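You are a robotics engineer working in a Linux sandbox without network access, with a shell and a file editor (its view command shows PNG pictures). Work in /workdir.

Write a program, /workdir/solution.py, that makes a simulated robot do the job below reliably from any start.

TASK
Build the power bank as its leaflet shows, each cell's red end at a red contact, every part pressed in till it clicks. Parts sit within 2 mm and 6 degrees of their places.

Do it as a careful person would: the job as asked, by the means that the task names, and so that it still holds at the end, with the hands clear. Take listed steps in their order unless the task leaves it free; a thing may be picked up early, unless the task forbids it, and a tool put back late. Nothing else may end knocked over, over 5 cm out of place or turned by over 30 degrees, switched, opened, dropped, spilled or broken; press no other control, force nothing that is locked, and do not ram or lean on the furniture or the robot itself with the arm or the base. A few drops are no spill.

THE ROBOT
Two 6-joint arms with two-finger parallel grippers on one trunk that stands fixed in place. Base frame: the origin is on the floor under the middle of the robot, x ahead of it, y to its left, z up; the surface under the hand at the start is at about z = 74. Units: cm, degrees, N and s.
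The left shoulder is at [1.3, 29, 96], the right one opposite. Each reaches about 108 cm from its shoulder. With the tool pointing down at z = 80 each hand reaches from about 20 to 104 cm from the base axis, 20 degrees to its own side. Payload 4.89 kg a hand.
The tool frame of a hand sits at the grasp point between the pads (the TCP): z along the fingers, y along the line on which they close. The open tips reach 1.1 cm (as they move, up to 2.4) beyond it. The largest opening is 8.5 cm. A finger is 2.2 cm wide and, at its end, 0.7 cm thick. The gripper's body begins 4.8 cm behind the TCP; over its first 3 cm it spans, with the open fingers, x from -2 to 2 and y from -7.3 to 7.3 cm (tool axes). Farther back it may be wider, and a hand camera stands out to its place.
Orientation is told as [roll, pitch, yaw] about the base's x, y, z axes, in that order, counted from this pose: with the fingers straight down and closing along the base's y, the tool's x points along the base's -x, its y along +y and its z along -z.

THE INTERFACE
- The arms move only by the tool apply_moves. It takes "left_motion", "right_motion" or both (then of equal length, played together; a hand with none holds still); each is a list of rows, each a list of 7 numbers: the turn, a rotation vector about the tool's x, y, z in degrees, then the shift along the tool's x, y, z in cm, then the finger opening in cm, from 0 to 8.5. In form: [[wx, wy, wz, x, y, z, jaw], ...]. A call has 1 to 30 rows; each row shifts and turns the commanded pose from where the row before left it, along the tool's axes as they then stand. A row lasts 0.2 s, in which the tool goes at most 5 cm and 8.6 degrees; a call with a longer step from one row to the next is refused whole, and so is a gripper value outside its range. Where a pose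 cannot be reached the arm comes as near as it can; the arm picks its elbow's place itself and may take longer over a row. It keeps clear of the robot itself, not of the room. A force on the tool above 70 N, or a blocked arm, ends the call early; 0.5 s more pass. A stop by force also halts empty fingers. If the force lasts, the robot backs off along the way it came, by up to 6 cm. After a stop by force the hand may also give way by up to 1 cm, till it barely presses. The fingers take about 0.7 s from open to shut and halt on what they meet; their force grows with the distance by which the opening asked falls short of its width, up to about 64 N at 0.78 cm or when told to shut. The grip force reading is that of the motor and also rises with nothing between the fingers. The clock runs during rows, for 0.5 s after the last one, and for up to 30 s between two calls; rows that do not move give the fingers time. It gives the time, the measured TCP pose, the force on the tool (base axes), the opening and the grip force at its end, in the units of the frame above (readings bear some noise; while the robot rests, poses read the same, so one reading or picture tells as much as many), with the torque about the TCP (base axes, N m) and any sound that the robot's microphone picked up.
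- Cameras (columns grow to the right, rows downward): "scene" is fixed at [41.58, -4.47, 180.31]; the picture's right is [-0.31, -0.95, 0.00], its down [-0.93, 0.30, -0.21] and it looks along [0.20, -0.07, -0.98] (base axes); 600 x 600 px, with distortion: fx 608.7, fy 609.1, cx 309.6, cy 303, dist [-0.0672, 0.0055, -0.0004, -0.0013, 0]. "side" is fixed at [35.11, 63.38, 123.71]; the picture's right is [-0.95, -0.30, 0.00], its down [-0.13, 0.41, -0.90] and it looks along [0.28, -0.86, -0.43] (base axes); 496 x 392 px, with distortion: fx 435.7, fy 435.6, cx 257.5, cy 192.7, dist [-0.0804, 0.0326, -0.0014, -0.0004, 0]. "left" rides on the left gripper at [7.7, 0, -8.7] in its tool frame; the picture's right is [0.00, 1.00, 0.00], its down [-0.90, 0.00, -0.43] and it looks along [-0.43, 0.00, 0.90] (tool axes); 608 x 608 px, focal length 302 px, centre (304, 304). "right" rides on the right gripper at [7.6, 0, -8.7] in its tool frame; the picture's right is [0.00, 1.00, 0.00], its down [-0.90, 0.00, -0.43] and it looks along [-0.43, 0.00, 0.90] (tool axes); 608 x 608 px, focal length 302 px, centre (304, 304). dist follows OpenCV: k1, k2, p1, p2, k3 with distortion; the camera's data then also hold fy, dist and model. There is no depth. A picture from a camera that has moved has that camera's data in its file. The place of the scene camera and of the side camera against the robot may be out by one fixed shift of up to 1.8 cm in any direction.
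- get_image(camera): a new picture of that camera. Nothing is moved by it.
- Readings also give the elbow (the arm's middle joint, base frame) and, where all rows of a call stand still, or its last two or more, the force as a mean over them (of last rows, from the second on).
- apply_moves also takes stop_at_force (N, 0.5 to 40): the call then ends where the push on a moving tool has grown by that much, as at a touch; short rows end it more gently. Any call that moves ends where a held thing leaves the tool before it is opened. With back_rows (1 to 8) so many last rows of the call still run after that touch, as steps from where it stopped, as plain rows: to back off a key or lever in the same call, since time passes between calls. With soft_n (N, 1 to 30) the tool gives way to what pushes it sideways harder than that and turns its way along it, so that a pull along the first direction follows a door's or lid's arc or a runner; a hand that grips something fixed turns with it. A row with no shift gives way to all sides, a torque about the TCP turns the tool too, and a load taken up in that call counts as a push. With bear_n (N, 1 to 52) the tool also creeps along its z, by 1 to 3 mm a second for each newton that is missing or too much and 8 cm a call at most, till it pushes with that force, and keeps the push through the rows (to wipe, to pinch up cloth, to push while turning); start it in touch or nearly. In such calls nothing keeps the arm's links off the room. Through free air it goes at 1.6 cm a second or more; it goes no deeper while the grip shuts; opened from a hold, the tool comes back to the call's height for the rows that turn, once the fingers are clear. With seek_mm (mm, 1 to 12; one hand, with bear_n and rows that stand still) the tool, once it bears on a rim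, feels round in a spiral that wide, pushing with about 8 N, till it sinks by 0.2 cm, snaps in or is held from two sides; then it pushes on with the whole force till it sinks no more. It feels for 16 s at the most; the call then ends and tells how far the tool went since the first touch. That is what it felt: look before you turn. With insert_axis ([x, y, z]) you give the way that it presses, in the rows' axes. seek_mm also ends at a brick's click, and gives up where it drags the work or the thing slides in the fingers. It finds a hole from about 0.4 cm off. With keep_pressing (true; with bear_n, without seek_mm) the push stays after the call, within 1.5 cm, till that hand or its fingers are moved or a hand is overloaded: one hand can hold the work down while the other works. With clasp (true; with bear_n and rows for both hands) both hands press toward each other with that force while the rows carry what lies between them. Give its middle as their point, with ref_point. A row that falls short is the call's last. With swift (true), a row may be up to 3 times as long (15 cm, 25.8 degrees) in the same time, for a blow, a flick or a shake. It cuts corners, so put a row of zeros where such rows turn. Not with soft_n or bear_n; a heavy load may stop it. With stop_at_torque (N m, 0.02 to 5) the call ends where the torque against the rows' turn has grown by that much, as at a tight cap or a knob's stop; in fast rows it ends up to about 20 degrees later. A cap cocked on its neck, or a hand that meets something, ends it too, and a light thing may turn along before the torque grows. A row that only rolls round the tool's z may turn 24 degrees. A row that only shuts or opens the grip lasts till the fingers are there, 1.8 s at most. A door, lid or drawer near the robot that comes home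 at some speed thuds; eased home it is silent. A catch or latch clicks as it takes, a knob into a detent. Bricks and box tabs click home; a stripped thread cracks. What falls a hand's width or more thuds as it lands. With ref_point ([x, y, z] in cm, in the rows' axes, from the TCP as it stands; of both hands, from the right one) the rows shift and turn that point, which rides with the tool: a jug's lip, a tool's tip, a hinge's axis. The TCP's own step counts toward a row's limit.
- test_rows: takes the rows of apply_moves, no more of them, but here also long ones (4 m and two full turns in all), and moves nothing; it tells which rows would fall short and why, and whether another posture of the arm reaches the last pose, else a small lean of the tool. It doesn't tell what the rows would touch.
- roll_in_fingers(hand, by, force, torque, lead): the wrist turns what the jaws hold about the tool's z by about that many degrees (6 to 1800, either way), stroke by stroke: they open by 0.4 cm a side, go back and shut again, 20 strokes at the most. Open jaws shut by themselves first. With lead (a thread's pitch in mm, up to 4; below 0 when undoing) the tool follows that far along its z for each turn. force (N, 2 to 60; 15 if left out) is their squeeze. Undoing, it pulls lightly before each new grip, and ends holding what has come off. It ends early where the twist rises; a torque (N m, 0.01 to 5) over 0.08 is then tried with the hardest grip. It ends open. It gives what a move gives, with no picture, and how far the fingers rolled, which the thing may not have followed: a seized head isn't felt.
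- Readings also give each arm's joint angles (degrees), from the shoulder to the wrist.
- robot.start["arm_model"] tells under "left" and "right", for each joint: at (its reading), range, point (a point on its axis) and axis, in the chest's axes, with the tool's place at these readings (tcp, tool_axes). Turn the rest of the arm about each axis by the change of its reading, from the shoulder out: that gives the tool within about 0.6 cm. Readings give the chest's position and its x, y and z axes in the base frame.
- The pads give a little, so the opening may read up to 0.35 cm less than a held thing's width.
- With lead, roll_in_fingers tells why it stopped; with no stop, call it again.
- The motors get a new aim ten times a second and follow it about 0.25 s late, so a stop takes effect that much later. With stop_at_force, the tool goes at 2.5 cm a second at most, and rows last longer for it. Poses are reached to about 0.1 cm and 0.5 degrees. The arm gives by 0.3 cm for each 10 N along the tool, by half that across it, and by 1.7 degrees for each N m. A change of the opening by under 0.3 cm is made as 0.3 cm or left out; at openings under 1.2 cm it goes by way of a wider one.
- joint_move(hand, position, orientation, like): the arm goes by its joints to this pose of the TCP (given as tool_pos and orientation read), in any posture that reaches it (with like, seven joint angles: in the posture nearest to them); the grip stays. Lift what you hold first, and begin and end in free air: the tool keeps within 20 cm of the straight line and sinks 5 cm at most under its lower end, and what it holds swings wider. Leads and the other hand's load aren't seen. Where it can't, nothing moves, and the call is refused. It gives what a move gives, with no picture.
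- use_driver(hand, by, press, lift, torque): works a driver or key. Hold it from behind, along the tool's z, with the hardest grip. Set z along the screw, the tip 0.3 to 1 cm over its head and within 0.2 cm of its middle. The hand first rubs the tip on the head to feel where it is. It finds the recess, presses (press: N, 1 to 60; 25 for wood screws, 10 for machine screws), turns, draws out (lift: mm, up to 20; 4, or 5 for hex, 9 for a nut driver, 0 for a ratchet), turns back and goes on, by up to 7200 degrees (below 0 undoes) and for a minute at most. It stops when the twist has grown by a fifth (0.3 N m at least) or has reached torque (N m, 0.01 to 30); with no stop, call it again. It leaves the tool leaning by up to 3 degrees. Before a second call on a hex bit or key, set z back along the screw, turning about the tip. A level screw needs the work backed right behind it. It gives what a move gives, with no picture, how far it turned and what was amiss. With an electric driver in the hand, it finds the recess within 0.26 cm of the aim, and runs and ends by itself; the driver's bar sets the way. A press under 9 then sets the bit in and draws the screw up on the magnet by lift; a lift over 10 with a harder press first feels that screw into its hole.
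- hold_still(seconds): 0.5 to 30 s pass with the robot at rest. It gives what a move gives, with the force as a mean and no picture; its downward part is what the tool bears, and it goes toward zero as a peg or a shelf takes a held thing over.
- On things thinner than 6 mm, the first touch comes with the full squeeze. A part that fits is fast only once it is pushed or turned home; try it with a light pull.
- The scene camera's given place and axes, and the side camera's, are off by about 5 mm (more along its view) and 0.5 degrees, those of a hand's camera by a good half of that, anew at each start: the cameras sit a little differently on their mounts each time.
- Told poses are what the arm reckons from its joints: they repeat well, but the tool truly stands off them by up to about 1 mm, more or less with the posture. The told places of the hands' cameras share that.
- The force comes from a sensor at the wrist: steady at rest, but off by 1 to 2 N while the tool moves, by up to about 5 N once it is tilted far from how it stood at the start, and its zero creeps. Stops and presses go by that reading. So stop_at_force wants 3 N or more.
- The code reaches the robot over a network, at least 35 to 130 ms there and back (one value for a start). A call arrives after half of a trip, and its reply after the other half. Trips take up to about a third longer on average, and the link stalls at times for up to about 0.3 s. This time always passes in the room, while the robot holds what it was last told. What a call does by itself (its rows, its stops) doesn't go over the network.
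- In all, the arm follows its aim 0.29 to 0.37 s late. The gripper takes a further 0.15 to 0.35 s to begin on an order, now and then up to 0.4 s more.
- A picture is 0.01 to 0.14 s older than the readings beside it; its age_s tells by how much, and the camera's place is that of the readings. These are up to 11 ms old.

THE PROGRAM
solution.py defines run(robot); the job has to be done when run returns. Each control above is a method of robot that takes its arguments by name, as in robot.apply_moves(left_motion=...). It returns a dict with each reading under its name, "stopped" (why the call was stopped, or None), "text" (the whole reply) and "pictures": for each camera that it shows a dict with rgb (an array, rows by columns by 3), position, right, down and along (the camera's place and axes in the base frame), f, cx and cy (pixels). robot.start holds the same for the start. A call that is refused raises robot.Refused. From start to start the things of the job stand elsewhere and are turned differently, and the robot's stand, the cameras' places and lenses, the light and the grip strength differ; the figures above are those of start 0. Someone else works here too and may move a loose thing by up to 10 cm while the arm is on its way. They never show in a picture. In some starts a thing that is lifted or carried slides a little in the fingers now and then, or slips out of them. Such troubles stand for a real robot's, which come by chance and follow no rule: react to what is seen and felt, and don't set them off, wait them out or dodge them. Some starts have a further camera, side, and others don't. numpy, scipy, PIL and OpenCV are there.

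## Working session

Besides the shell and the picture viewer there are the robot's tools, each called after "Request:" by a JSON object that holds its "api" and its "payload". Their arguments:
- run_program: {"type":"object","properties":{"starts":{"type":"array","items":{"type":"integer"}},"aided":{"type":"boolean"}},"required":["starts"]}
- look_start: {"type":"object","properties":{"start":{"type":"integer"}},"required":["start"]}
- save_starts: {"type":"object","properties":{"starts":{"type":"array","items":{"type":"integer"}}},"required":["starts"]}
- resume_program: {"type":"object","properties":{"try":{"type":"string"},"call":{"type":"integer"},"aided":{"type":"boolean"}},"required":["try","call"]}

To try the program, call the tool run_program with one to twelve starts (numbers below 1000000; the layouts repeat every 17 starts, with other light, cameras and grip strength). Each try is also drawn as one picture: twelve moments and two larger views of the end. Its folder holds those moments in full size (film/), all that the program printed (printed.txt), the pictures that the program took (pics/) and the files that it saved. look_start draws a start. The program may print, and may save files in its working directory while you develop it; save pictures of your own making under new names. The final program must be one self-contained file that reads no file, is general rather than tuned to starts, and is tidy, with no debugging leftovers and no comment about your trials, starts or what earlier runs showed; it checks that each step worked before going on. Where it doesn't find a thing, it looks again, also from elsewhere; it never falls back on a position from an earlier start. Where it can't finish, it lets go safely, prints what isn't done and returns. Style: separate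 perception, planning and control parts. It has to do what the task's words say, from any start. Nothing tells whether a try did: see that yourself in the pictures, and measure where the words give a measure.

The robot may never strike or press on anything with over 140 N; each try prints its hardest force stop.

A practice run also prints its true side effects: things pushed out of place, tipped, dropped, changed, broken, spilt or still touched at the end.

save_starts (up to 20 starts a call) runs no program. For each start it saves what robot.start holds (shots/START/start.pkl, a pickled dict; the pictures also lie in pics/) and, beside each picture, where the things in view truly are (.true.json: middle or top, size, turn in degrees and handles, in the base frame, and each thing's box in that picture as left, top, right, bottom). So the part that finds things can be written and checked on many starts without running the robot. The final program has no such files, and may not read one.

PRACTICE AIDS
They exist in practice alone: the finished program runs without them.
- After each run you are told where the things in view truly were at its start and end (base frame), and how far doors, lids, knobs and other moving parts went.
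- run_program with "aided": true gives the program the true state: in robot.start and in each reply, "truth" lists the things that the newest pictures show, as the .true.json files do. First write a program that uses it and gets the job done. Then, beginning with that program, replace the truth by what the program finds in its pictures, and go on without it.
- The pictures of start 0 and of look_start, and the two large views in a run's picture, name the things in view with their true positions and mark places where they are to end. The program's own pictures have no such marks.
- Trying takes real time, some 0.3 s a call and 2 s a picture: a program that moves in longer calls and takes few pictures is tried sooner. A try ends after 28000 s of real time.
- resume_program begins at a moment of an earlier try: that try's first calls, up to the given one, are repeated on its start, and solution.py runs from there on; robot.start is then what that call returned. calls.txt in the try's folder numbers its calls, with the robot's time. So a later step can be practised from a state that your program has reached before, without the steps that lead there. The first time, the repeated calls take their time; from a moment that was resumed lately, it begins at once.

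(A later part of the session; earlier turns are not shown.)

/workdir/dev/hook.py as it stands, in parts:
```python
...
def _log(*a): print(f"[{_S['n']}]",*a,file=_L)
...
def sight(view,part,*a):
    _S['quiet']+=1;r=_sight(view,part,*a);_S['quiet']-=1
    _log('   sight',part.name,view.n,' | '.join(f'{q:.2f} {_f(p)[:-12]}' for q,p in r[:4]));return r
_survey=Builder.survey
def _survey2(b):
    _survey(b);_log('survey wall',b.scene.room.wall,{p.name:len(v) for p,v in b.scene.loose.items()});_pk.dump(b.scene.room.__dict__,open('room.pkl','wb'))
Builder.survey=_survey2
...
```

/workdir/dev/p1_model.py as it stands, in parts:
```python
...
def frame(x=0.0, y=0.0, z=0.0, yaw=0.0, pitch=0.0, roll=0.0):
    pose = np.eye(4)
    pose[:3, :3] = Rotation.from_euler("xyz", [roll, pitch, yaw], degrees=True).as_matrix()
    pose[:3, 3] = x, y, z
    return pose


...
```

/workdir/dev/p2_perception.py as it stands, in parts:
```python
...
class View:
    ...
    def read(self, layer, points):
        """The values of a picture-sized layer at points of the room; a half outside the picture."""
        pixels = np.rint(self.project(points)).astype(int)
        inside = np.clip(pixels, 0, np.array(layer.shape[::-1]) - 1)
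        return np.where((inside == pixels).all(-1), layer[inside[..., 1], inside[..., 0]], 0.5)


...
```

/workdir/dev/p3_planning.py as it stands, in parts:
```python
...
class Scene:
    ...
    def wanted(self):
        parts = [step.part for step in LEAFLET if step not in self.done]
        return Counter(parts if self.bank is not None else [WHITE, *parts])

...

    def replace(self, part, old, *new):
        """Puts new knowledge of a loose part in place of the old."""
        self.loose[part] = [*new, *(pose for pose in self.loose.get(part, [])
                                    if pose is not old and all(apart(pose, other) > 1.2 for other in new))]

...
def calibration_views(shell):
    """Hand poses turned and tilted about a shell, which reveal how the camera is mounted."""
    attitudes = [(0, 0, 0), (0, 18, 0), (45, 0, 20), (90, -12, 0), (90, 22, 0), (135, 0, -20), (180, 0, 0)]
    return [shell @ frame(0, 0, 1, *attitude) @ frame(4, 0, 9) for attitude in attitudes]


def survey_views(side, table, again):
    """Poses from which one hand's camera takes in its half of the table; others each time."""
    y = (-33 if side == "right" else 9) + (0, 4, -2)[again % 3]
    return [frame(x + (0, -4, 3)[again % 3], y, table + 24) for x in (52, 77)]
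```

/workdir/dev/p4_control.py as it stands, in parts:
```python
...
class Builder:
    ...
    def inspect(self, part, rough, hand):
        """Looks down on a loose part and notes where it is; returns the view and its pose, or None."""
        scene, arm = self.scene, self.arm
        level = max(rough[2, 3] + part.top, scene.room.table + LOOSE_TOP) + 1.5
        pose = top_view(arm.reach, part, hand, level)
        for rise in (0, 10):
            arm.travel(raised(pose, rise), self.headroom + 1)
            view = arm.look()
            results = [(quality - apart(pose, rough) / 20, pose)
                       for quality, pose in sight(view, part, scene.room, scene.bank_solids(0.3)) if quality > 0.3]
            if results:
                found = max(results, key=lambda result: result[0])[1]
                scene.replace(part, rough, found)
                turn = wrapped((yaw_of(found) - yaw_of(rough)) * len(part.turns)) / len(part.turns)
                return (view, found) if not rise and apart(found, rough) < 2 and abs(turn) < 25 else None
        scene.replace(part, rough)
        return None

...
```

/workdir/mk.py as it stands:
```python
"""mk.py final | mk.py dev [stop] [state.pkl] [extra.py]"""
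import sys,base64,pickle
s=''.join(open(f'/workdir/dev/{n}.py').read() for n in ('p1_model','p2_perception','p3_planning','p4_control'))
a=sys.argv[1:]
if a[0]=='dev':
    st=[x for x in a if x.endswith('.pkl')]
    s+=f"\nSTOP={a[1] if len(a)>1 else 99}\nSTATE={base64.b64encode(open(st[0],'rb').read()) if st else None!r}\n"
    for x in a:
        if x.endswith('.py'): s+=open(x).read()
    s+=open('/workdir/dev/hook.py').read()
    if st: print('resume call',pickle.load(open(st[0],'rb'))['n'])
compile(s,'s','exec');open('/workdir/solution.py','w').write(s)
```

```bash
cd /workdir && sed -i 's/def replace(self, part/def revise(self, part/' dev/p3_planning.py && sed -i 's/scene\.replace(/scene.revise(/g' dev/p4_control.py && python3 mk.py dev 2
```

```text
(no output)
```

Request:
{"api": "run_program", "payload": {"starts": [16], "aided": true}}

```text
start 16: the program ran to its end; ended at 171 s after 118 calls; force stops 0; side effects: none; picture: runs/015_start16/film.png
truly, at the start (base frame, cm): white bottom shell middle [49.9, -23.0, 74.7], turned 163.0 degrees; grey middle shell middle [55.5, -40.6, 75.2], turned -86.0 degrees; torch module middle [70.0, -17.9, 75.7], turned -104.0 degrees; green control board middle [72.2, -23.6, 75.8], turned -90.0 degrees; charge display middle [75.6, -18.6, 75.7], turned -86.0 degrees; red blade fuse middle [74.4, -28.9, 75.4], turned -96.0 degrees; red blade fuse middle [68.9, -28.3, 75.4], turned -96.0 degrees; teal top cover middle [71.0, -52.1, 74.6], turned -9.0 degrees; smoked window pane middle [73.7, -35.5, 75.4], turned -103.0 degrees; orange power button middle [44.2, -44.8, 74.6], turned -22.0 degrees; green lithium cell middle [48.6, 14.1, 74.9], turned 16.0 degrees; green lithium cell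 middle [61.7, 6.7, 75.4], turned 90.0 degrees; green lithium cell middle [65.9, 6.7, 75.4], turned -90.0 degrees; green lithium cell middle [79.8, 9.9, 74.9], turned -108.0 degrees; green lithium cell middle [57.5, -2.7, 75.4], turned 90.0 degrees; green lithium cell middle [61.7, -2.7, 75.4], turned -90.0 degrees
truly, at the end (base frame, cm): white bottom shell middle [45.0, -10.2, 74.7], turned -90.0 degrees; grey middle shell middle [55.5, -40.6, 75.2], turned -86.0 degrees; torch module middle [70.0, -17.9, 75.7], turned -104.0 degrees; green control board middle [72.2, -23.6, 75.8], turned -90.0 degrees; charge display middle [75.6, -18.6, 75.7], turned -86.0 degrees; red blade fuse middle [74.4, -28.9, 75.4], turned -96.0 degrees; red blade fuse middle [68.9, -28.3, 75.4], turned -96.0 degrees; teal top cover middle [71.0, -52.1, 74.6], turned -9.0 degrees; smoked window pane middle [73.7, -35.5, 75.4], turned -103.0 degrees; orange power button middle [44.2, -44.8, 74.6], turned -22.0 degrees; green lithium cell middle [48.6, 14.1, 74.9], turned 16.0 degrees; green lithium cell middle [61.7, 6.7, 75.4], turned 90.0 degrees; green lithium cell middle [65.9, 6.7, 75.4], turned -90.0 degrees; green lithium cell middle [79.8, 9.9, 74.9], turned -108.0 degrees; green lithium cell middle [43.9, -4.5, 75.2], turned -90.0 degrees; green lithium cell middle [46.1, -4.5, 75.2], turned -90.0 degrees
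[117] Giving up: dev stop
[118] Not fitted: cell, cell, torch module, grey middle shell, cell, cell, cell, cell, control board, fuse, fuse, display, top cover, wi
```

```bash
cd /workdir; cut -c1-190 runs/015_start16/log.txt | grep -v "^\[[0-9]*\] [rl] " | head -70; sed -n '/===== 1 /,$p' runs/015_start16/log.txt | grep "^\[[0-9]*\] [rl] " | cut -c1-150
```

```text
[0] ===== lay_out_shell  t=0
[10]    sight top cover 2 
[10]    sight top cover 4 0.64 (70.93,-51.94,74.00) y-8 | 0.04 (82.43,-43.81,74.00) y56.
[10]    sight top cover 7 
[10]    sight top cover 9 
[10]    sight white bottom shell 2 0.84 (49.76,-22.84,73.99) y163 | 0.50 (55.73,-40.54,74.01) y-85. | 0.14 (59.89,-0.89,74.00) y126. | 0.08 (62.66,3.47,74.00) y-178.
[10]    sight white bottom shell 4 
[10]    sight white bottom shell 7 0.10 (64.61,-3.02,74.00) y-125 | 0.09 (72.16,-26.74,74.00) y-123.6
[10]    sight white bottom shell 9 
[10]    sight grey middle shell 2 0.75 (55.43,-40.36,73.99) y-86. | 0.19 (59.61,-2.02,74.00) y125. | 0.07 (62.55,2.72,74.00) y-2.
[10]    sight grey middle shell 4 
[10]    sight grey middle shell 7 0.09 (73.33,-26.30,74.00) y116.8 | 0.07 (64.15,-3.27,74.00) y66
[10]    sight grey middle shell 9 
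[10]    sight cell 2 0.78 (61.52,-2.45,75.40) y-90 | 0.72 (66.09,-1.94,74.92) y90. | 0.29 (57.31,-2.51,75.40) y90. | 0.08 (59.37,-3.16,75.40) y-42.
[10]    sight cell 4 0.83 (76.36,-7.85,74.92) y-60
[10]    sight cell 7 0.87 (61.53,6.79,74.92) y90 | 0.86 (65.42,6.86,75.40) y-90. | 0.82 (48.18,14.17,74.92) y16.6 | 0.79 (79.24,10.12,74.92) y-108.
[10]    sight cell 9 0.84 (65.49,6.71,75.40) y-89 | 0.83 (79.39,9.96,74.92) y-107. | 0.83 (61.25,6.64,75.40) y90. | 0.76 (76.17,-7.98,74.92) y-60.1
[10]    sight control board 2 0.68 (72.03,-23.40,75.30) y-90.0
[10]    sight control board 4 
[10]    sight control board 7 0.68 (71.78,-23.22,75.30) y-90
[10]    sight control board 9 
[10]    sight torch module 2 
[10]    sight torch module 4 0.84 (69.95,-17.30,74.30) y-104. | 0.51 (69.39,-19.85,75.30) y74.8
[10]    sight torch module 7 0.94 (70.44,-18.52,74.30) y-103. | 0.50 (70.05,-20.60,74.30) y83.7 | 0.29 (50.72,36.08,75.30) y-6.6 | 0.24 (50.63,21.70,75.30) y7
[10]    sight torch module 9 
[10]    sight power button 2 0.93 (44.11,-44.42,74.50) y-6.
[10]    sight power button 4 
[10]    sight power button 7 0.27 (52.12,27.75,74.00) y7. | 0.27 (53.42,36.57,74.00) y-0.2 | 0.26 (53.40,22.03,74.00) y-6.6 | 0.25 (53.41,31.68,74.00) y-6.
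[10]    sight power button 9 
[10]    sight display 2 0.91 (75.42,-18.24,75.30) y-84. | 0.36 (56.87,-6.41,75.30) y178
[10]    sight display 4 0.76 (75.50,-18.41,75.30) y-85.9 | 0.49 (98.08,6.17,74.30) y96.
[10]    sight display 7 0.34 (77.26,8.31,74.30) y47. | 0.33 (64.22,0.08,75.30) y-86. | 0.30 (72.92,-4.69,75.30) y-27 | 0.28 (56.53,0.25,75.30) y-128.
[10]    sight display 9 0.93 (75.37,-18.56,75.30) y-85. | 0.25 (65.85,0.00,75.30) y-62.9 | 0.19 (74.43,-4.31,75.30) y4. | 0.18 (78.85,13.26,75.30) y-45.
[10]    sight fuse 2 0.90 (68.68,-28.01,74.60) y79.2 | 0.87 (74.16,-28.63,74.60) y94. | 0.44 (65.42,0.52,74.60) y105.5 | 0.42 (60.72,-5.60,74.60) y-12.7
[10]    sight fuse 4 0.92 (74.37,-28.70,74.60) y82.6 | 0.66 (97.17,4.65,74.60) y133.8 | 0.55 (68.76,-28.09,74.60) y80.6 | 0.54 (76.96,-11.09,74.60) y15.
[10]    sight fuse 7 0.90 (68.46,-27.84,74.60) y71. | 0.53 (76.92,7.72,74.60) y-3 | 0.45 (64.70,4.09,74.60) y15. | 0.40 (65.22,-0.10,74.60) y85.
[10]    sight fuse 9 0.25 (66.20,0.12,74.60) y3.
[10]    sight window pane 2 0.69 (74.18,-35.38,74.30) y-13. | 0.37 (79.74,-20.01,74.30) y-2
[10]    sight window pane 4 0.92 (73.65,-35.31,75.30) y76. | 0.54 (96.29,2.86,75.30) y-14.
[10]    sight window pane 7 0.47 (68.31,-17.12,75.30) y77. | 0.29 (58.18,24.38,75.30) y74. | 0.26 (58.43,28.87,75.30) y90. | 0.25 (58.67,33.48,75.30) y100.1
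[10]    sight window pane 9 0.35 (70.42,-16.33,75.30) y-11. | 0.27 (79.64,-17.33,75.30) y169 | 0.21 (80.17,-20.30,74.30) y177. | 0.21 (80.14,-22.27,74.30) y2
[10] survey wall -64.75 {'top cover': 1, 'white bottom shell': 2, 'grey middle shell': 1, 'cell': 8, 'control board': 1, 'torch module': 5, 'power button': 6, 'display': 11, 'fuse': 8, 'wind
[12]    sight white bottom shell 12 0.90 (49.93,-23.16,73.97) y163.
[14]    fit white bottom shell [12, 14] (49.94,-23.17,73.91) y163.4 p-0.2 r-0.2 [0.9  0.88] err [ 0.04 -0.17 -0.04] 0.4 tilt 0 
[27] ===== calibrate  t=46.5
[29]    sight white bottom shell 29 0.87 (45.10,-10.06,73.99) y-89. | 0.23 (55.98,-41.26,74.00) y94.
[43]    fit white bottom shell [31, 33, 35, 37, 39, 41, 43] (44.96,-10.17,73.98) y-89.6 p0.0 r-0.1 [0.9  0.9  0.9  0.86 0.91 0.88 0.87] err [-0.03  0.03  0.03] 0.4 tilt 0 
[43]    cal [-0.17   0.174 -0.     0.161  0.139 -0.287]
[43] ===== calibrate  t=65.9
[46]    sight white bottom shell 46 0.84 (44.97,-9.77,74.00) y-89. | 0.32 (56.00,-40.79,74.00) y95.1
[60]    fit white bottom shell [48, 50, 52, 54, 56, 58, 60] (44.97,-10.11,73.95) y-89.7 p0.0 r-0.1 [0.85 0.88 0.88 0.84 0.87 0.86 0.85] err [-0.03  0.08  0.  ] 0.3 tilt 0 
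[60]    cal [ 0.018  0.075  0.139 -0.428  0.036 -0.079]
[60] ===== 0 cell t=91.2
[62]    sight cell 62 0.82 (65.81,-2.65,75.40) y90 | 0.79 (61.62,-2.63,75.40) y-89. | 0.78 (57.42,-2.70,75.40) y90. | 0.32 (76.39,-7.82,74.92) y-60.
[64]    fit cell [62, 64] (61.63,-2.63,75.39) y-89.6 p-0.4 r-0.0 [0.79 0.7 ] err [-0.07  0.07 -0.01] 0.4 tilt 2 
[70]    fit cell [70] (46.14,-9.80,77.55) y-89.5 p-0.3 r0.0 [0.61] err [ 0.04  0.1  -0.05] 0.5 tilt 2 inhand (-0.05,0.04,-2.13) y0.1 p-0.2 r0.0
[70]    fit white bottom shell [70] (45.00,-10.12,73.97) y-89.7 p-0.0 r0.0 [0.85] err [-0.01  0.08  0.02] 0.3 tilt 0 
[72]    fit cell [72] (46.10,-4.41,76.77) y-89.6 p0.0 r0.1 [0.63] err [ 0.    0.09 -0.03] 0.4 tilt 2 inhand (-0.04,0.05,-2.13) y-0.0 p-0.3 r0.0
[72]    fit white bottom shell [70, 72] (45.00,-10.12,73.97) y-89.7 p-0.0 r0.0 [0.85 0.85] err [-0.    0.08  0.02] 0.3 tilt 0 
[80]    fit cell [80] (46.09,-4.44,75.78) y-89.5 p-0.6 r-0.0 [0.73] err [-0.01  0.06 -0.12] 0.5 tilt 10 
[80]    fit white bottom shell [80] (45.01,-10.13,73.90) y-89.7 p0.0 r0.0 [0.8] err [ 0.01  0.07 -0.05] 0.3 tilt 0 
[88] ===== 1 cell t=127.5
[90]    sight cell 90 0.81 (65.87,-2.61,75.40) y90. | 0.81 (57.47,-2.66,75.40) y90. | 0.75 (66.15,7.10,74.92) y-90.0
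[92]    fit cell [90, 92] (57.46,-2.66,75.39) y90.4 p-0.3 r-0.1 [0.81 0.72] err [-0.04  0.04 -0.01] 0.4 tilt 2 
[98]    fit cell [98] (43.93,-9.83,78.13) y-89.3 p-0.6 r0.2 [0.61] err [ 0.03  0.17 -0.07] 0.7 tilt 1 inhand (-0.07,-0.01,-2.13) y0.3 p-0.5 r0.0
[98]    fit white bottom shell [98] (44.98,-10.10,73.99) y-89.7 p-0.0 r0.0 [0.84] err [-0.02  0.1   0.04] 0.3 tilt 0 
[100]    fit cell [100] (43.89,-4.39,77.36) y-89.8 p-0.2 r0.2 [0.62] err [-0.01  0.11 -0.04] 0.2 tilt 1 inhand (-0.05,0.04,-2.12) y0.2 p-0.6 r0.0
[100]    fit white bottom shell [98, 100] (44.98,-10.10,73.99) y-89.7 p-0.0 r0.0 [0.83 0.77] err [-0.02  0.1   0.04] 0.3 tilt 0 
[108]    fit cell [108] (43.85,-4.42,75.80) y-89.7 p-0.3 r0.0 [0.74] err [ 0.05  0.08 -0.1 ] 0.3 tilt 11 
[108]    fit white bottom shell [108] (45.01,-10.11,73.98) y-89.8 p0.0 r0.0 [0.82] err [0.01 0.09 0.03] 0.2 tilt 0 
[89] l 25 [57.38, 4.13, 80.45] [0.1, 0.1, 89.8] tip 4.09 F [-0.4, -0.2, 0.4] w 3.0 0.1  
[91] l 3 [57.45, -2.67, 80.37] [0.1, -0.1, 90.3] tip 4.01 F [-0.2, 0.7, 0.0] w 3.0 0.1  
[93] l 3 [57.43, -2.65, 77.62] [0.1, -0.1, 90.3] tip 1.26 F [-0.4, 0.2, 0.8] w 3.0 0.0  
[94] l 2 [57.43, -2.65, 77.62] [0.1, -0.1, 90.3] tip 1.26 F [-0.3, 0.4, 0.3] w 3.0 0.0  
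[95] l 3 [57.49, -2.67, 77.54] [0.1, -0.1, 90.3] tip 1.12 F [0.0, -0.3, 0.0] w 1.85 17.8  
[96] l 3 [57.47, -2.66, 79.08] [0.1, -0.1, 90.3] tip 2.66 F [-0.2, 0.0, -1.4] w 1.85 18.0  
[97] l 25 [43.93, -9.9, 80.26] [0.2, -0.1, -89.6] tip 3.84 F [0.3, 0.4, -0.6] w 1.85 17.7  
[99] l 3 [43.84, -4.46, 79.48] [0.2, 0.4, -90.0] tip 3.06 F [-0.1, -0.1, -0.3] w 1.85 17.6  
[101] l 2 [43.83, -4.47, 79.48] [0.2, 0.4, -90.0] tip 3.06 F [0.0, -0.3, -0.4] w 1.85 17.6  
[102] l 2 [43.82, -4.46, 78.89] [0.2, 0.4, -90.0] tip 2.47 F [-0.3, 0.2, -0.2] w 1.85 17.6  
[103] l 1 [43.83, -4.46, 78.66] [0.2, 0.4, -90.0] tip 2.24 F [-0.4, 0.0, 0.1] w 1.85 17.8  
[104] l 1 [43.85, -4.47, 78.45] [0.2, 0.4, -90.0] tip 2.03 F [0.1, 0.3, 0.3] w 1.85 17.9  
[105] l 1 [43.83, -4.45, 78.31] [0.2, 0.4, -90.0] tip 1.89 F [0.0, 0.2, 0.2] w 1.85 18.2  
[106] l 3 [43.83, -4.45, 78.32] [-0.3, 0.5, -90.0] tip 1.91 F [-0.2, 0.0, 0.8] w 2.24 0.0  
[107] l 4 [43.82, -4.45, 80.75] [-0.3, 0.5, -90.0] tip 4.34 F [-0.1, 0.2, -0.2] w 2.24 0.1  
[109] l 2 [43.89, -4.38, 80.98] [-0.1, 0.0, -89.7] tip 4.57 F [-0.1, 0.1, -0.3] w 2.24 0.1  
[110] l 3 [43.88, -4.37, 80.97] [-0.1, 0.0, -89.7] tip 4.57 F [-0.1, 0.0, -0.5] w 0.0 33.5  
[111] l 2 [43.89, -4.36, 79.58] [-0.1, 0.0, -89.7] tip 3.18 F [-0.1, 0.3, 0.2] w 0.0 32.7  
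[112] l 1 [43.92, -4.36, 79.28] [-0.1, 0.0, -89.7] tip 2.88 F [0.0, 0.4, -0.2] w 0.0 32.7  
[113] l 1 [43.91, -4.38, 79.1] [0.0, -0.1, -89.7] tip 2.70 F [0.0, 0.7, 3.7] w 0.0 36.0  
[114] l 1 [43.95, -4.39, 79.0] [0.1, -0.1, -89.7] tip 2.60 F [0.3, 1.3, 8.7] w 0.0 35.5  
[115] l 1 [43.91, -4.4, 78.76] [0.1, -0.1, -89.7] tip 2.36 F [-0.5, 1.2, 7.6] w 0.0 36.1  
[116] l 1 [43.87, -4.39, 78.37] [0.1, -0.1, -89.7] tip 1.97 F [0.2, 1.1, 7.9] w 0.0 36.5 snap 
[117] l 3 [43.85, -4.38, 80.92] [-0.1, 0.0, -89.7] tip 4.52 F [0.1, 0.7, -0.4] w 0.0 32.7  
[118] l 14 [59.93, 35.96, 102.07] [0.3, -0.2, 0.0] tip 26.98 F [-0.5, -0.1, 0.0] w 8.51 0.0  
```

```bash
cd /workdir && python3 - <<'E'
s=open('dev/p3_planning.py').read()
old=s[s.index("    attitudes = [(0, 0, 0)"):s.index("def survey_views")]
new='''    stations = [(-4, 5, 0, 0, 0), (4, -5, 0, 18, 0), (3, 3, 45, 0, 20), (-5, 0, 90, -12, 0), (5, 0, 90, 22, 0),
                (0, -3, 135, 0, -20), (-3, -5, 180, 0, 0), (0, 5, 180, 0, 0)]
    return [shell @ frame(x, y, 1, *attitude) @ frame(4, 0, 9) for x, y, *attitude in stations]


'''
s=s.replace(old,new);open('dev/p3_planning.py','w').write(s)
s=open('dev/hook.py').read()
s=s.replace("""for q,p in r[:4]));return r""","""for q,p in r[:4])) if not _S['q'] else 0;return r""")
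s=s.replace("""    _survey(b);_log('survey wall',b.scene.room.wall,{p.name:len(v) for p,v in b.scene.loose.items()})""","""    _S['q']=1;_survey(b);_S['q']=0;W=b.scene.wanted();_log('survey wall',b.scene.room.wall,*[p.name[:7]+' '+' '.join(f'({x[0,3]:.0f},{x[1,3]:.0f})' for x in v[:W[p]]) for p,v in b.scene.loose.items()])""")
open('dev/hook.py','w').write(s)
E
python3 mk.py dev
```

```text
(no output)
```

Request:
{"api": "run_program", "payload": {"starts": [0,1,2,3,6,16], "aided": true}}

```text
start 0: the program ran to its end; ended at 757 s after 645 calls; force stops 0; side effects: none; picture: runs/016_start0/film.png
truly, at the start (base frame, cm): white bottom shell middle [50.9, -24.0, 74.7], turned 169.0 degrees; grey middle shell middle [59.6, -43.4, 75.2], turned 94.0 degrees; torch module middle [76.2, -12.6, 75.7], turned -96.0 degrees; green control board middle [79.3, -17.9, 75.8], turned -82.0 degrees; charge display middle [81.8, -12.4, 75.7], turned -78.0 degrees; red blade fuse middle [82.3, -22.7, 75.4], turned -88.0 degrees; red blade fuse middle [76.7, -23.0, 75.4], turned -88.0 degrees; teal top cover middle [75.8, -47.6, 74.6], turned 69.0 degrees; smoked window pane middle [82.5, -29.3, 75.4], turned -95.0 degrees; orange power button middle [76.1, -4.4, 74.6], turned -1.0 degrees; green lithium cell middle [54.3, -2.0, 74.9], turned -118.0 degrees; green lithium cell middle [72.3, 16.5, 75.4], turned 84.0 degrees; green lithium cell middle [76.5, 16.1, 75.4], turned -96.0 degrees; green lithium cell middle [80.7, 15.7, 75.4], turned -96.0 degrees; green lithium cell middle [60.1, -8.5, 74.9], turned -105.0 degrees; green lithium cell middle [71.3, 7.2, 75.4], turned -96.0 degrees
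truly, at the end (base frame, cm): white bottom shell middle [44.2, -10.0, 74.7], turned -91.0 degrees; grey middle shell middle [44.2, -10.0, 76.4], turned -91.0 degrees; torch module middle [44.0, -17.3, 74.7], turned -91.0 degrees; green control board middle [44.0, -17.5, 76.9], turned -91.0 degrees; charge display middle [43.4, -17.5, 77.6], turned -91.0 degrees; teal top cover middle [44.2, -10.0, 78.0], turned -91.0 degrees; smoked window pane middle [43.4, -17.5, 78.6], turned -92.0 degrees; orange power button middle [45.5, -17.5, 78.6], turned 6.0 degrees; green lithium cell middle [45.4, -4.4, 75.2], turned -92.0 degrees; green lithium cell middle [43.2, -4.3, 77.3], turned -92.0 degrees; green lithium cell middle [45.2, -11.5, 77.3], turned -92.0 degrees; green lithium cell middle [43.0, -11.4, 77.3], turned -92.0 degrees; green lithium cell middle [43.2, -4.3, 75.1], turned -91.0 degrees; green lithium cell middle [45.4, -4.4, 77.2], turned -92.0 degrees; green lithium cell middle [43.0, -11.4, 75.1], turned -91.0 degrees; green lithium cell middle [45.3, -11.5, 75.2], turned -92.0 degrees
[104] Setback: the left arm stopped: stopped in row 5 (left hand): the held thing left the tool; the commanded pose is now the measured 
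[146] Setback: the left arm stopped: stopped in row 3 (left hand): the held thing left the tool; the commanded pose is now the measured 
[312] Setback: the right arm stopped: stopped in row 4 (right hand): the held thing left the tool; the commanded pose is now the measure
[325] Setback: the right arm stopped: stopped in row 3 (right hand): the held thing left the tool; the commanded pose is now the measure
[645] The power bank is built; every part clicked in.

start 1: the program ran to its end; ended at 712 s after 584 calls; force stops 0; side effects: none; picture: runs/016_start1/film.png
truly, at the start (base frame, cm): white bottom shell middle [65.4, -24.6, 74.7], turned -96.0 degrees; grey middle shell middle [47.6, -29.1, 75.2], turned -20.0 degrees; torch module middle [74.6, -8.3, 75.7], turned -98.0 degrees; green control board middle [77.4, -13.7, 75.8], turned -84.0 degrees; charge display middle [80.2, -8.3, 75.7], turned -80.0 degrees; red blade fuse middle [80.2, -18.7, 75.4], turned -90.0 degrees; red blade fuse middle [74.6, -18.7, 75.4], turned -90.0 degrees; teal top cover middle [75.4, -45.3, 74.6], turned -105.0 degrees; smoked window pane middle [80.1, -25.3, 75.4], turned -97.0 degrees; orange power button middle [55.5, -9.4, 74.6], turned 68.0 degrees; green lithium cell middle [43.9, 10.4, 74.9], turned 18.0 degrees; green lithium cell middle [67.0, 21.6, 74.9], turned -41.0 degrees; green lithium cell middle [70.9, 11.7, 75.4], turned -90.0 degrees; green lithium cell middle [75.1, 11.7, 75.4], turned -90.0 degrees; green lithium cell middle [54.3, 9.5, 74.9], turned -15.0 degrees; green lithium cell middle [66.7, 2.3, 75.4], turned -90.0 degrees
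truly, at the end (base frame, cm): white bottom shell middle [45.6, -10.9, 74.7], turned -89.0 degrees; grey middle shell middle [45.6, -10.9, 76.4], turned -89.0 degrees; torch module middle [45.7, -18.2, 74.7], turned -89.0 degrees; green control board middle [45.7, -18.4, 76.9], turned -89.0 degrees; charge display middle [45.1, -18.4, 77.6], turned -89.0 degrees; teal top cover middle [45.6, -10.9, 78.0], turned -89.0 degrees; smoked window pane middle [45.1, -18.4, 78.6], turned -89.0 degrees; orange power button middle [47.2, -18.4, 78.6], turned 78.0 degrees; green lithium cell middle [46.6, -5.2, 75.2], turned -89.0 degrees; green lithium cell middle [46.7, -12.3, 77.3], turned -89.0 degrees; green lithium cell middle [46.6, -5.2, 77.2], turned -89.0 degrees; green lithium cell middle [44.4, -5.2, 77.2], turned -89.0 degrees; green lithium cell middle [44.4, -5.2, 75.2], turned -89.0 degrees; green lithium cell middle [46.7, -12.3, 75.2], turned -89.0 degrees; green lithium cell middle [44.5, -12.3, 75.1], turned -90.0 degrees; green lithium cell middle [44.5, -12.3, 77.3], turned -89.0 degrees
[405] Setback: the fingers did not close on the fuse
[584] The power bank is built; every part clicked in.

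start 2: the program ran to its end; ended at 298 s after 237 calls; force stops 0; side effects: none; picture: runs/016_start2/film.png
truly, at the start (base frame, cm): white bottom shell middle [58.7, -12.6, 74.7], turned 138.0 degrees; grey middle shell middle [50.9, -36.8, 75.2], turned -145.0 degrees; torch module middle [79.5, -7.3, 75.7], turned -98.0 degrees; green control board middle [82.3, -12.7, 75.8], turned -84.0 degrees; charge display middle [85.1, -7.3, 75.7], turned -80.0 degrees; red blade fuse middle [85.1, -17.7, 75.4], turned -90.0 degrees; red blade fuse middle [79.5, -17.7, 75.4], turned -90.0 degrees; teal top cover middle [75.2, -41.1, 74.6], turned 76.0 degrees; smoked window pane middle [85.1, -24.3, 75.4], turned -97.0 degrees; orange power button middle [72.6, -16.1, 74.6], turned 127.0 degrees; green lithium cell middle [50.3, 7.4, 74.9], turned -45.0 degrees; green lithium cell middle [71.7, 11.7, 75.4], turned 90.0 degrees; green lithium cell middle [72.6, 21.0, 74.9], turned 14.0 degrees; green lithium cell middle [80.1, 11.7, 75.4], turned -90.0 degrees; green lithium cell middle [57.7, -1.8, 74.9], turned -1.0 degrees; green lithium cell middle [71.7, 2.3, 75.4], turned -90.0 degrees
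truly, at the end (base frame, cm): white bottom shell middle [40.1, -10.1, 74.7], turned -90.0 degrees; grey middle shell middle [50.9, -36.8, 75.2], turned -145.0 degrees; torch module middle [40.1, -17.4, 74.7], turned -90.0 degrees; green control board middle [82.3, -12.7, 75.8], turned -84.0 degrees; charge display middle [85.1, -7.3, 75.7], turned -80.0 degrees; red blade fuse middle [79.5, -17.7, 75.4], turned -90.0 degrees; teal top cover middle [75.2, -41.1, 74.6], turned 76.0 degrees; smoked window pane middle [85.1, -24.3, 75.4], turned -97.0 degrees; orange power button middle [72.6, -16.1, 74.6], turned 127.0 degrees; green lithium cell middle [41.2, -4.4, 75.2], turned -90.0 degrees; green lithium cell middle [71.6, 11.7, 75.4], turned 90.0 degrees; green lithium cell middle [72.6, 21.0, 74.9], turned 14.0 degrees; green lithium cell middle [80.0, 11.7, 75.4], turned -90.0 degrees; green lithium cell middle [39.0, -4.4, 75.2], turned -90.0 degrees; green lithium cell middle [41.2, -11.5, 75.2], turned -90.0 degrees; green lithium cell middle [75.8, 2.3, 75.4], turned 90.0 degrees
[216] Setback: the left arm fell short of its way
[219] Setback: the left arm fell short of its way
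[222] Setback: the left arm fell short of its way
[225] Setback: the left arm fell short of its way
[228] Setback: the left arm fell short of its way
[231] Setback: the left arm fell short of its way
[234] Setback: the left arm fell short of its way
[236] Giving up: too many setbacks
[237] The hands may not be clear: the left arm fell short of its way
[237] Not fitted: grey middle shell, cell, cell, cell, cell, control board, fuse, fuse, display, top cover, window pane, power button

start 3: the program ran to its end; ended at 1194 s after 984 calls; force stops 0; side effects: none; picture: runs/016_start3/film.png
truly, at the start (base frame, cm): white bottom shell middle [54.3, -17.2, 74.7], turned 55.0 degrees; grey middle shell middle [49.2, -39.1, 75.2], turned 46.0 degrees; torch module middle [69.5, -7.3, 75.7], turned -98.0 degrees; green control board middle [72.3, -12.7, 75.8], turned -84.0 degrees; charge display middle [75.1, -7.3, 75.7], turned -80.0 degrees; red blade fuse middle [75.1, -17.7, 75.4], turned -90.0 degrees; red blade fuse middle [69.5, -17.7, 75.4], turned -90.0 degrees; teal top cover middle [76.2, -40.3, 74.6], turned -95.0 degrees; smoked window pane middle [75.1, -24.3, 75.4], turned -97.0 degrees; orange power button middle [48.6, -3.8, 74.6], turned -50.0 degrees; green lithium cell middle [40.2, 0.6, 74.9], turned -88.0 degrees; green lithium cell middle [62.1, 19.9, 74.9], turned -139.0 degrees; green lithium cell middle [65.9, 11.7, 75.4], turned -90.0 degrees; green lithium cell middle [82.7, 15.3, 74.9], turned 2.0 degrees; green lithium cell middle [57.5, 2.3, 75.4], turned 90.0 degrees; green lithium cell middle [61.7, 2.3, 75.4], turned -90.0 degrees
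truly, at the end (base frame, cm): white bottom shell middle [34.4, -15.4, 74.7], turned -95.0 degrees; grey middle shell middle [34.4, -15.4, 76.4], turned -95.0 degrees; torch module middle [33.8, -22.6, 74.7], turned -95.0 degrees; green control board middle [33.8, -22.8, 76.9], turned -94.0 degrees; charge display middle [33.2, -22.8, 77.6], turned -95.0 degrees; red blade fuse middle [33.1, -20.8, 77.2], turned -95.0 degrees; teal top cover middle [34.4, -15.4, 78.0], turned -95.0 degrees; smoked window pane middle [33.2, -22.8, 78.6], turned -95.0 degrees; orange power button middle [35.7, -23.0, 79.1], turned -11.0 degrees; green lithium cell middle [36.0, -9.8, 75.1], turned -95.0 degrees; green lithium cell middle [35.4, -16.8, 77.3], turned -94.0 degrees; green lithium cell middle [36.0, -9.8, 77.3], turned -95.0 degrees; green lithium cell middle [33.2, -16.7, 77.3], turned -95.0 degrees; green lithium cell middle [33.2, -16.7, 75.1], turned -95.0 degrees; green lithium cell middle [35.4, -16.8, 75.2], turned -95.0 degrees; green lithium cell middle [33.8, -9.6, 77.3], turned -94.0 degrees
[77] Setback: the left arm stopped: stopped in row 6 (left hand): the held thing left the tool; the commanded pose is now the measured 
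[153] Setback: the left arm stopped: stopped in row 3 (left hand): the held thing left the tool; the commanded pose is now the measured 
[258] Setback: the right arm stopped: stopped in row 7 (right hand): the held thing left the tool; the commanded pose is now the measure
[440] Setback: the fingers did not close on the control board
[449] Setback: the fingers did not close on the control board
[517] Setback: the fingers did not close on the fuse
[655] Setback: the right arm stopped: stopped in row 2 (right hand): the held thing left the tool; the commanded pose is now the measure
[715] Setback: no power button is to be had
[761] Setback: no power button is to be had
[813] Setback: no power button is to be had
[865] Setback: no power button is to be had
[923] Setback: no power button is to be had
[981] Setback: no power button is to be had
[983] Giving up: too many setbacks
[984] Not fitted: power button

start 6: the program ran to its end; ended at 724 s after 604 calls; force stops 0; side effects: none; picture: runs/016_start6/film.png
truly, at the start (base frame, cm): white bottom shell middle [50.2, -25.3, 74.7], turned -26.0 degrees; grey middle shell middle [42.1, -40.1, 75.2], turned -8.0 degrees; torch module middle [69.5, -17.3, 75.7], turned -98.0 degrees; green control board middle [72.3, -22.7, 75.8], turned -84.0 degrees; charge display middle [75.1, -17.3, 75.7], turned -80.0 degrees; red blade fuse middle [75.1, -27.7, 75.4], turned -90.0 degrees; red blade fuse middle [69.5, -27.7, 75.4], turned -90.0 degrees; teal top cover middle [64.5, -54.9, 74.6], turned -100.0 degrees; smoked window pane middle [75.1, -34.3, 75.4], turned -97.0 degrees; orange power button middle [56.1, -11.0, 75.1], turned -81.0 degrees; green lithium cell middle [42.0, 4.2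, 74.9], turned 51.0 degrees; green lithium cell middle [56.9, 9.8, 74.9], turned -51.0 degrees; green lithium cell middle [65.9, 1.7, 75.4], turned -90.0 degrees; green lithium cell middle [80.3, 4.9, 74.9], turned 70.0 degrees; green lithium cell middle [48.0, -10.9, 74.9], turned 129.0 degrees; green lithium cell middle [61.7, -7.7, 75.4], turned -90.0 degrees
truly, at the end (base frame, cm): white bottom shell middle [40.1, -21.8, 74.7], turned -91.0 degrees; grey middle shell middle [40.1, -21.8, 76.4], turned -90.0 degrees; torch module middle [40.1, -29.1, 74.7], turned -90.0 degrees; green control board middle [40.1, -29.3, 76.9], turned -91.0 degrees; charge display middle [39.5, -29.3, 77.6], turned -90.0 degrees; teal top cover middle [40.1, -21.8, 78.0], turned -90.0 degrees; smoked window pane middle [39.5, -29.3, 78.6], turned -90.0 degrees; orange power button middle [41.6, -29.3, 78.6], turned -73.0 degrees; green lithium cell middle [39.1, -16.1, 75.2], turned -90.0 degrees; green lithium cell middle [39.1, -16.1, 77.3], turned -91.0 degrees; green lithium cell middle [39.0, -23.2, 75.2], turned -90.0 degrees; green lithium cell middle [39.0, -23.2, 77.3], turned -91.0 degrees; green lithium cell middle [41.3, -16.1, 75.1], turned -90.0 degrees; green lithium cell middle [41.2, -23.2, 75.2], turned -91.0 degrees; green lithium cell middle [41.3, -16.1, 77.3], turned -91.0 degrees; green lithium cell middle [41.2, -23.2, 77.3], turned -91.0 degrees
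[604] The power bank is built; every part clicked in.

start 16: the program ran to its end; ended at 797 s after 629 calls; force stops 0; side effects: none; picture: runs/016_start16/film.png
truly, at the start (base frame, cm): white bottom shell middle [49.9, -23.0, 74.7], turned 163.0 degrees; grey middle shell middle [55.5, -40.6, 75.2], turned -86.0 degrees; torch module middle [70.0, -17.9, 75.7], turned -104.0 degrees; green control board middle [72.2, -23.6, 75.8], turned -90.0 degrees; charge display middle [75.6, -18.6, 75.7], turned -86.0 degrees; red blade fuse middle [74.4, -28.9, 75.4], turned -96.0 degrees; red blade fuse middle [68.9, -28.3, 75.4], turned -96.0 degrees; teal top cover middle [71.0, -52.1, 74.6], turned -9.0 degrees; smoked window pane middle [73.7, -35.5, 75.4], turned -103.0 degrees; orange power button middle [44.2, -44.8, 74.6], turned -22.0 degrees; green lithium cell middle [48.6, 14.1, 74.9], turned 16.0 degrees; green lithium cell middle [61.7, 6.7, 75.4], turned 90.0 degrees; green lithium cell middle [65.9, 6.7, 75.4], turned -90.0 degrees; green lithium cell middle [79.8, 9.9, 74.9], turned -108.0 degrees; green lithium cell middle [57.5, -2.7, 75.4], turned 90.0 degrees; green lithium cell middle [61.7, -2.7, 75.4], turned -90.0 degrees
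truly, at the end (base frame, cm): white bottom shell middle [45.0, -10.3, 74.7], turned -90.0 degrees; grey middle shell middle [45.0, -10.3, 76.4], turned -90.0 degrees; torch module middle [45.0, -17.6, 74.7], turned -90.0 degrees; green control board middle [45.0, -17.7, 76.9], turned -91.0 degrees; charge display middle [44.4, -17.7, 77.6], turned -90.0 degrees; teal top cover middle [45.0, -10.3, 78.0], turned -90.0 degrees; smoked window pane middle [44.4, -17.7, 78.6], turned -90.0 degrees; orange power button middle [46.5, -17.7, 78.6], turned -15.0 degrees; green lithium cell middle [43.9, -11.7, 75.2], turned -90.0 degrees; green lithium cell middle [43.9, -4.6, 77.3], turned -90.0 degrees; green lithium cell middle [46.2, -4.6, 77.3], turned -90.0 degrees; green lithium cell middle [43.9, -11.7, 77.2], turned -90.0 degrees; green lithium cell middle [43.9, -4.6, 75.2], turned -90.0 degrees; green lithium cell middle [46.2, -4.6, 75.2], turned -90.0 degrees; green lithium cell middle [46.1, -11.7, 75.2], turned -90.0 degrees; green lithium cell middle [46.1, -11.7, 77.3], turned -90.0 degrees
[375] Setback: the fingers did not close on the control board
[384] Setback: the right arm stopped: stopped in row 3 (right hand): the held thing left the tool; the commanded pose is now the measure
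[393] Setback: the fingers did not close on the control board
[629] The power bank is built; every part clicked in.
```

```bash
cd /workdir; cat > tmp/ctx.sh <<'E'
#!/bin/bash
# ctx.sh run from to
awk -v a=$2 -v b=$3 '{n=substr($1,2)+0; if(n>=a&&n<=b) print}' /workdir/runs/$1/log.txt | sed -e 's/, /,/g' -e 's/  */ /g' | cut -c1-${4:-170}
E
chmod +x tmp/ctx.sh
tmp/ctx.sh 016_start0 100 109; echo; tmp/ctx.sh 016_start0 142 151; echo; tmp/ctx.sh 016_start0 309 330 | grep -v "\] r 3 "; echo; tmp/ctx.sh 016_start2 213 219
```

```text
[100] l 3 [60.16,-8.54,77.13] [0.2,0.2,-104.9] tip 0.77 F [-0.1,-0.2,0.8] w 3.01 0.1 
[101] l 2 [60.16,-8.54,77.13] [0.2,0.2,-104.9] tip 0.77 F [0.0,-0.4,0.8] w 3.01 0.1 
[102] l 3 [60.16,-8.54,77.13] [0.2,0.2,-104.9] tip 0.71 F [-0.5,-0.1,0.9] w 1.82 21.4 
[103] l 3 [60.11,-8.54,78.61] [0.2,0.2,-104.9] tip 2.19 F [-0.5,-0.5,-0.1] w 1.82 21.7 
[104] l 6 [45.92,-9.5,80.48] [0.0,-0.1,-92.7] tip 4.07 F [0.0,-0.7,0.0] w 1.41 0.0 stopped in row 5 (left hand): the held thing left the tool; the commanded pose is now t
[104] PRINT Setback: the left arm stopped: stopped in row 5 (left hand): the held thing left the tool; the commanded pose is now the measured one
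[105] l 2 [45.91,-9.52,80.52] [-0.2,-0.2,-92.7] tip 4.11 F [0.0,-0.2,-0.1] w 1.41 0.0 
[106] l 3 [45.91,-9.52,80.52] [-0.2,-0.2,-92.7] tip 4.15 F [0.1,-0.1,-0.1] w 2.82 0.0 
[107] l 2 [45.91,-9.49,81.16] [-0.2,-0.2,-92.7] tip 4.79 F [0.3,-0.3,0.4] w 2.82 0.1 
[108] l 4 [45.5,-16.5,80.41] [-0.2,-0.1,-92.8] tip 4.04 F [0.0,-0.3,-0.2] w 2.82 0.1 
[109] sight cell 109 0.83 (52.36,-8.46,74.92) y-99.6

[142] fit cell [140,142] (71.37,7.18,75.39) y-95.7 p0.4 r-0.2 [0.79 0.7 ] err [ 0.07 -0.02 -0.01] 0.3 tilt 2 
[143] l 3 [71.39,7.15,77.55] [0.0,-0.1,-96.0] tip 1.19 F [0.1,-0.1,0.2] w 3.01 0.0 
[144] l 2 [71.4,7.15,77.56] [0.0,-0.1,-96.0] tip 1.20 F [0.4,-0.1,-0.1] w 3.01 0.0 
[145] l 3 [71.4,7.15,77.56] [0.0,-0.1,-96.0] tip 1.14 F [0.3,-0.1,0.2] w 1.82 21.5 
[146] l 3 [71.41,7.16,79.06] [0.1,-0.1,-95.5] tip 2.65 F [0.2,0.2,0.5] w 1.41 0.1 stopped in row 3 (left hand): the held thing left the tool; the commanded pose is now th
[146] PRINT Setback: the left arm stopped: stopped in row 3 (left hand): the held thing left the tool; the commanded pose is now the measured one
[147] l 2 [71.4,7.16,79.05] [0.1,-0.1,-95.5] tip 2.64 F [0.2,0.7,0.4] w 1.41 0.0 
[148] l 3 [71.4,7.16,79.05] [0.1,-0.1,-95.5] tip 2.68 F [0.4,0.5,0.7] w 2.82 0.1 
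[149] l 3 [71.42,7.16,81.24] [0.1,-0.1,-95.5] tip 4.87 F [1.0,-0.2,-0.1] w 2.82 0.0 
[150] l 5 [78.69,-0.78,80.4] [0.0,-0.1,-95.5] tip 4.01 F [0.4,-0.2,0.2] w 2.53 0.0 
[151] sight cell 151 0.78 (79.72,6.35,75.40) y-95. | 0.76 (75.53,6.73,75.40) y84. | 0.72 (71.38,7.20,75.40) y-95.8 | 0.04 (73.13,6.78,75.40) y-145.

[309] r 2 [72.27,16.54,77.76] [-0.3,0.1,83.8] tip 1.40 F [0.0,-0.6,0.2] w 3.01 0.0 
[312] r 24 [68.92,13.44,82.09] [-0.1,0.0,64.2] tip 5.68 F [-0.7,0.0,-0.2] w 1.41 0.1 stopped in row 4 (right hand): the held thing left the tool; the commanded pose is no
[312] PRINT Setback: the right arm stopped: stopped in row 4 (right hand): the held thing left the tool; the commanded pose is now the measured one
[313] r 2 [68.92,13.45,82.09] [-0.1,0.1,64.3] tip 5.68 F [-0.6,0.0,0.1] w 1.41 0.1 
[315] r 2 [68.92,13.44,82.89] [-0.1,0.1,64.3] tip 6.52 F [0.4,-0.5,-0.6] w 2.82 0.1 
[316] r 4 [71.93,19.75,80.36] [-0.1,0.1,64.3] tip 3.99 F [-0.1,-1.0,-0.3] w 2.82 0.1 
[317] sight cell 317 0.82 (76.47,16.18,75.40) y-95. | 0.82 (80.67,15.74,75.40) y-96 | 0.81 (72.26,16.14,75.40) y83
[318] r 5 [72.2,16.17,84.4] [-0.1,0.0,83.8] tip 8.03 F [-0.4,-0.7,-0.3] w 2.82 0.0 
[319] sight cell 319 0.79 (80.67,15.70,75.40) y-96. | 0.78 (76.47,16.14,75.40) y-96.1 | 0.76 (72.27,16.10,75.40) y83. | 0.05 (78.38,15.46,75.40) y-51
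[320] r 2 [72.26,16.1,80.34] [-0.1,0.1,83.7] tip 3.97 F [-0.6,-0.4,0.5] w 2.82 0.0 
[321] fit cell [319,321] (72.24,16.04,75.55) y83.9 p0.4 r0.1 [0.77 0.76] err [ 0.04 -0.06 0.15] -0.1 tilt 33 
[323] r 1 [72.23,16.04,77.74] [-0.1,0.0,83.7] tip 1.37 F [-0.7,-0.6,0.4] w 2.82 0.0 
[325] PRINT Setback: the right arm stopped: stopped in row 3 (right hand): the held thing left the tool; the commanded pose is now the measured one
[326] r 2 [72.23,16.03,79.22] [-0.1,0.0,84.2] tip 2.81 F [-0.2,-0.2,-0.6] w 1.41 0.2 
[328] r 4 [72.22,16.05,82.9] [-0.1,0.0,84.2] tip 6.53 F [-0.3,-1.0,-1.0] w 2.82 0.0 
[329] r 2 [72.23,16.06,84.38] [-0.1,0.0,84.2] tip 8.01 F [-0.3,-0.3,-0.7] w 2.82 0.1 
[330] sight cell 330 0.81 (80.73,15.71,75.40) y-96.1 | 0.80 (76.53,16.15,75.40) y-96. | 0.78 (72.23,16.08,75.40) y83.

[213] l 1 [40.11,-17.46,77.63] [0.3,0.0,-90.2] tip 1.23 F [-1.1,3.4,22.3] w 0.0 44.0 
[214] l 1 [40.1,-17.45,77.55] [0.3,-0.1,-90.2] tip 1.15 F [-2.0,1.7,24.0] w 0.0 44.1 snap 
[215] l 4 [40.05,-17.39,80.09] [0.0,0.1,-90.2] tip 3.69 F [-0.6,0.5,-0.4] w 0.0 40.3 
[215] ===== 5 grey middle shell t=273.2
[216] l 8 [48.34,-31.86,82.57] [0.0,-0.1,-131.3] tip 6.91 F [-0.5,0.8,0.2] w 6.91 0.1 
[216] PRINT Setback: the left arm fell short of its way
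[217] l 2 [48.33,-31.85,82.55] [-0.1,0.0,-131.3] tip 6.89 F [-0.6,0.5,-0.1] w 6.91 0.1 
[218] l 2 [48.33,-31.85,82.56] [-0.1,0.0,-131.3] tip 6.90 F [-0.9,0.4,-0.1] w 6.91 0.1 
[219] l 3 [48.33,-31.85,82.56] [-0.1,0.0,-131.3] tip 6.90 F [-0.6,0.6,0.0] w 6.91 0.1 
[219] PRINT Setback: the left arm fell short of its way
```

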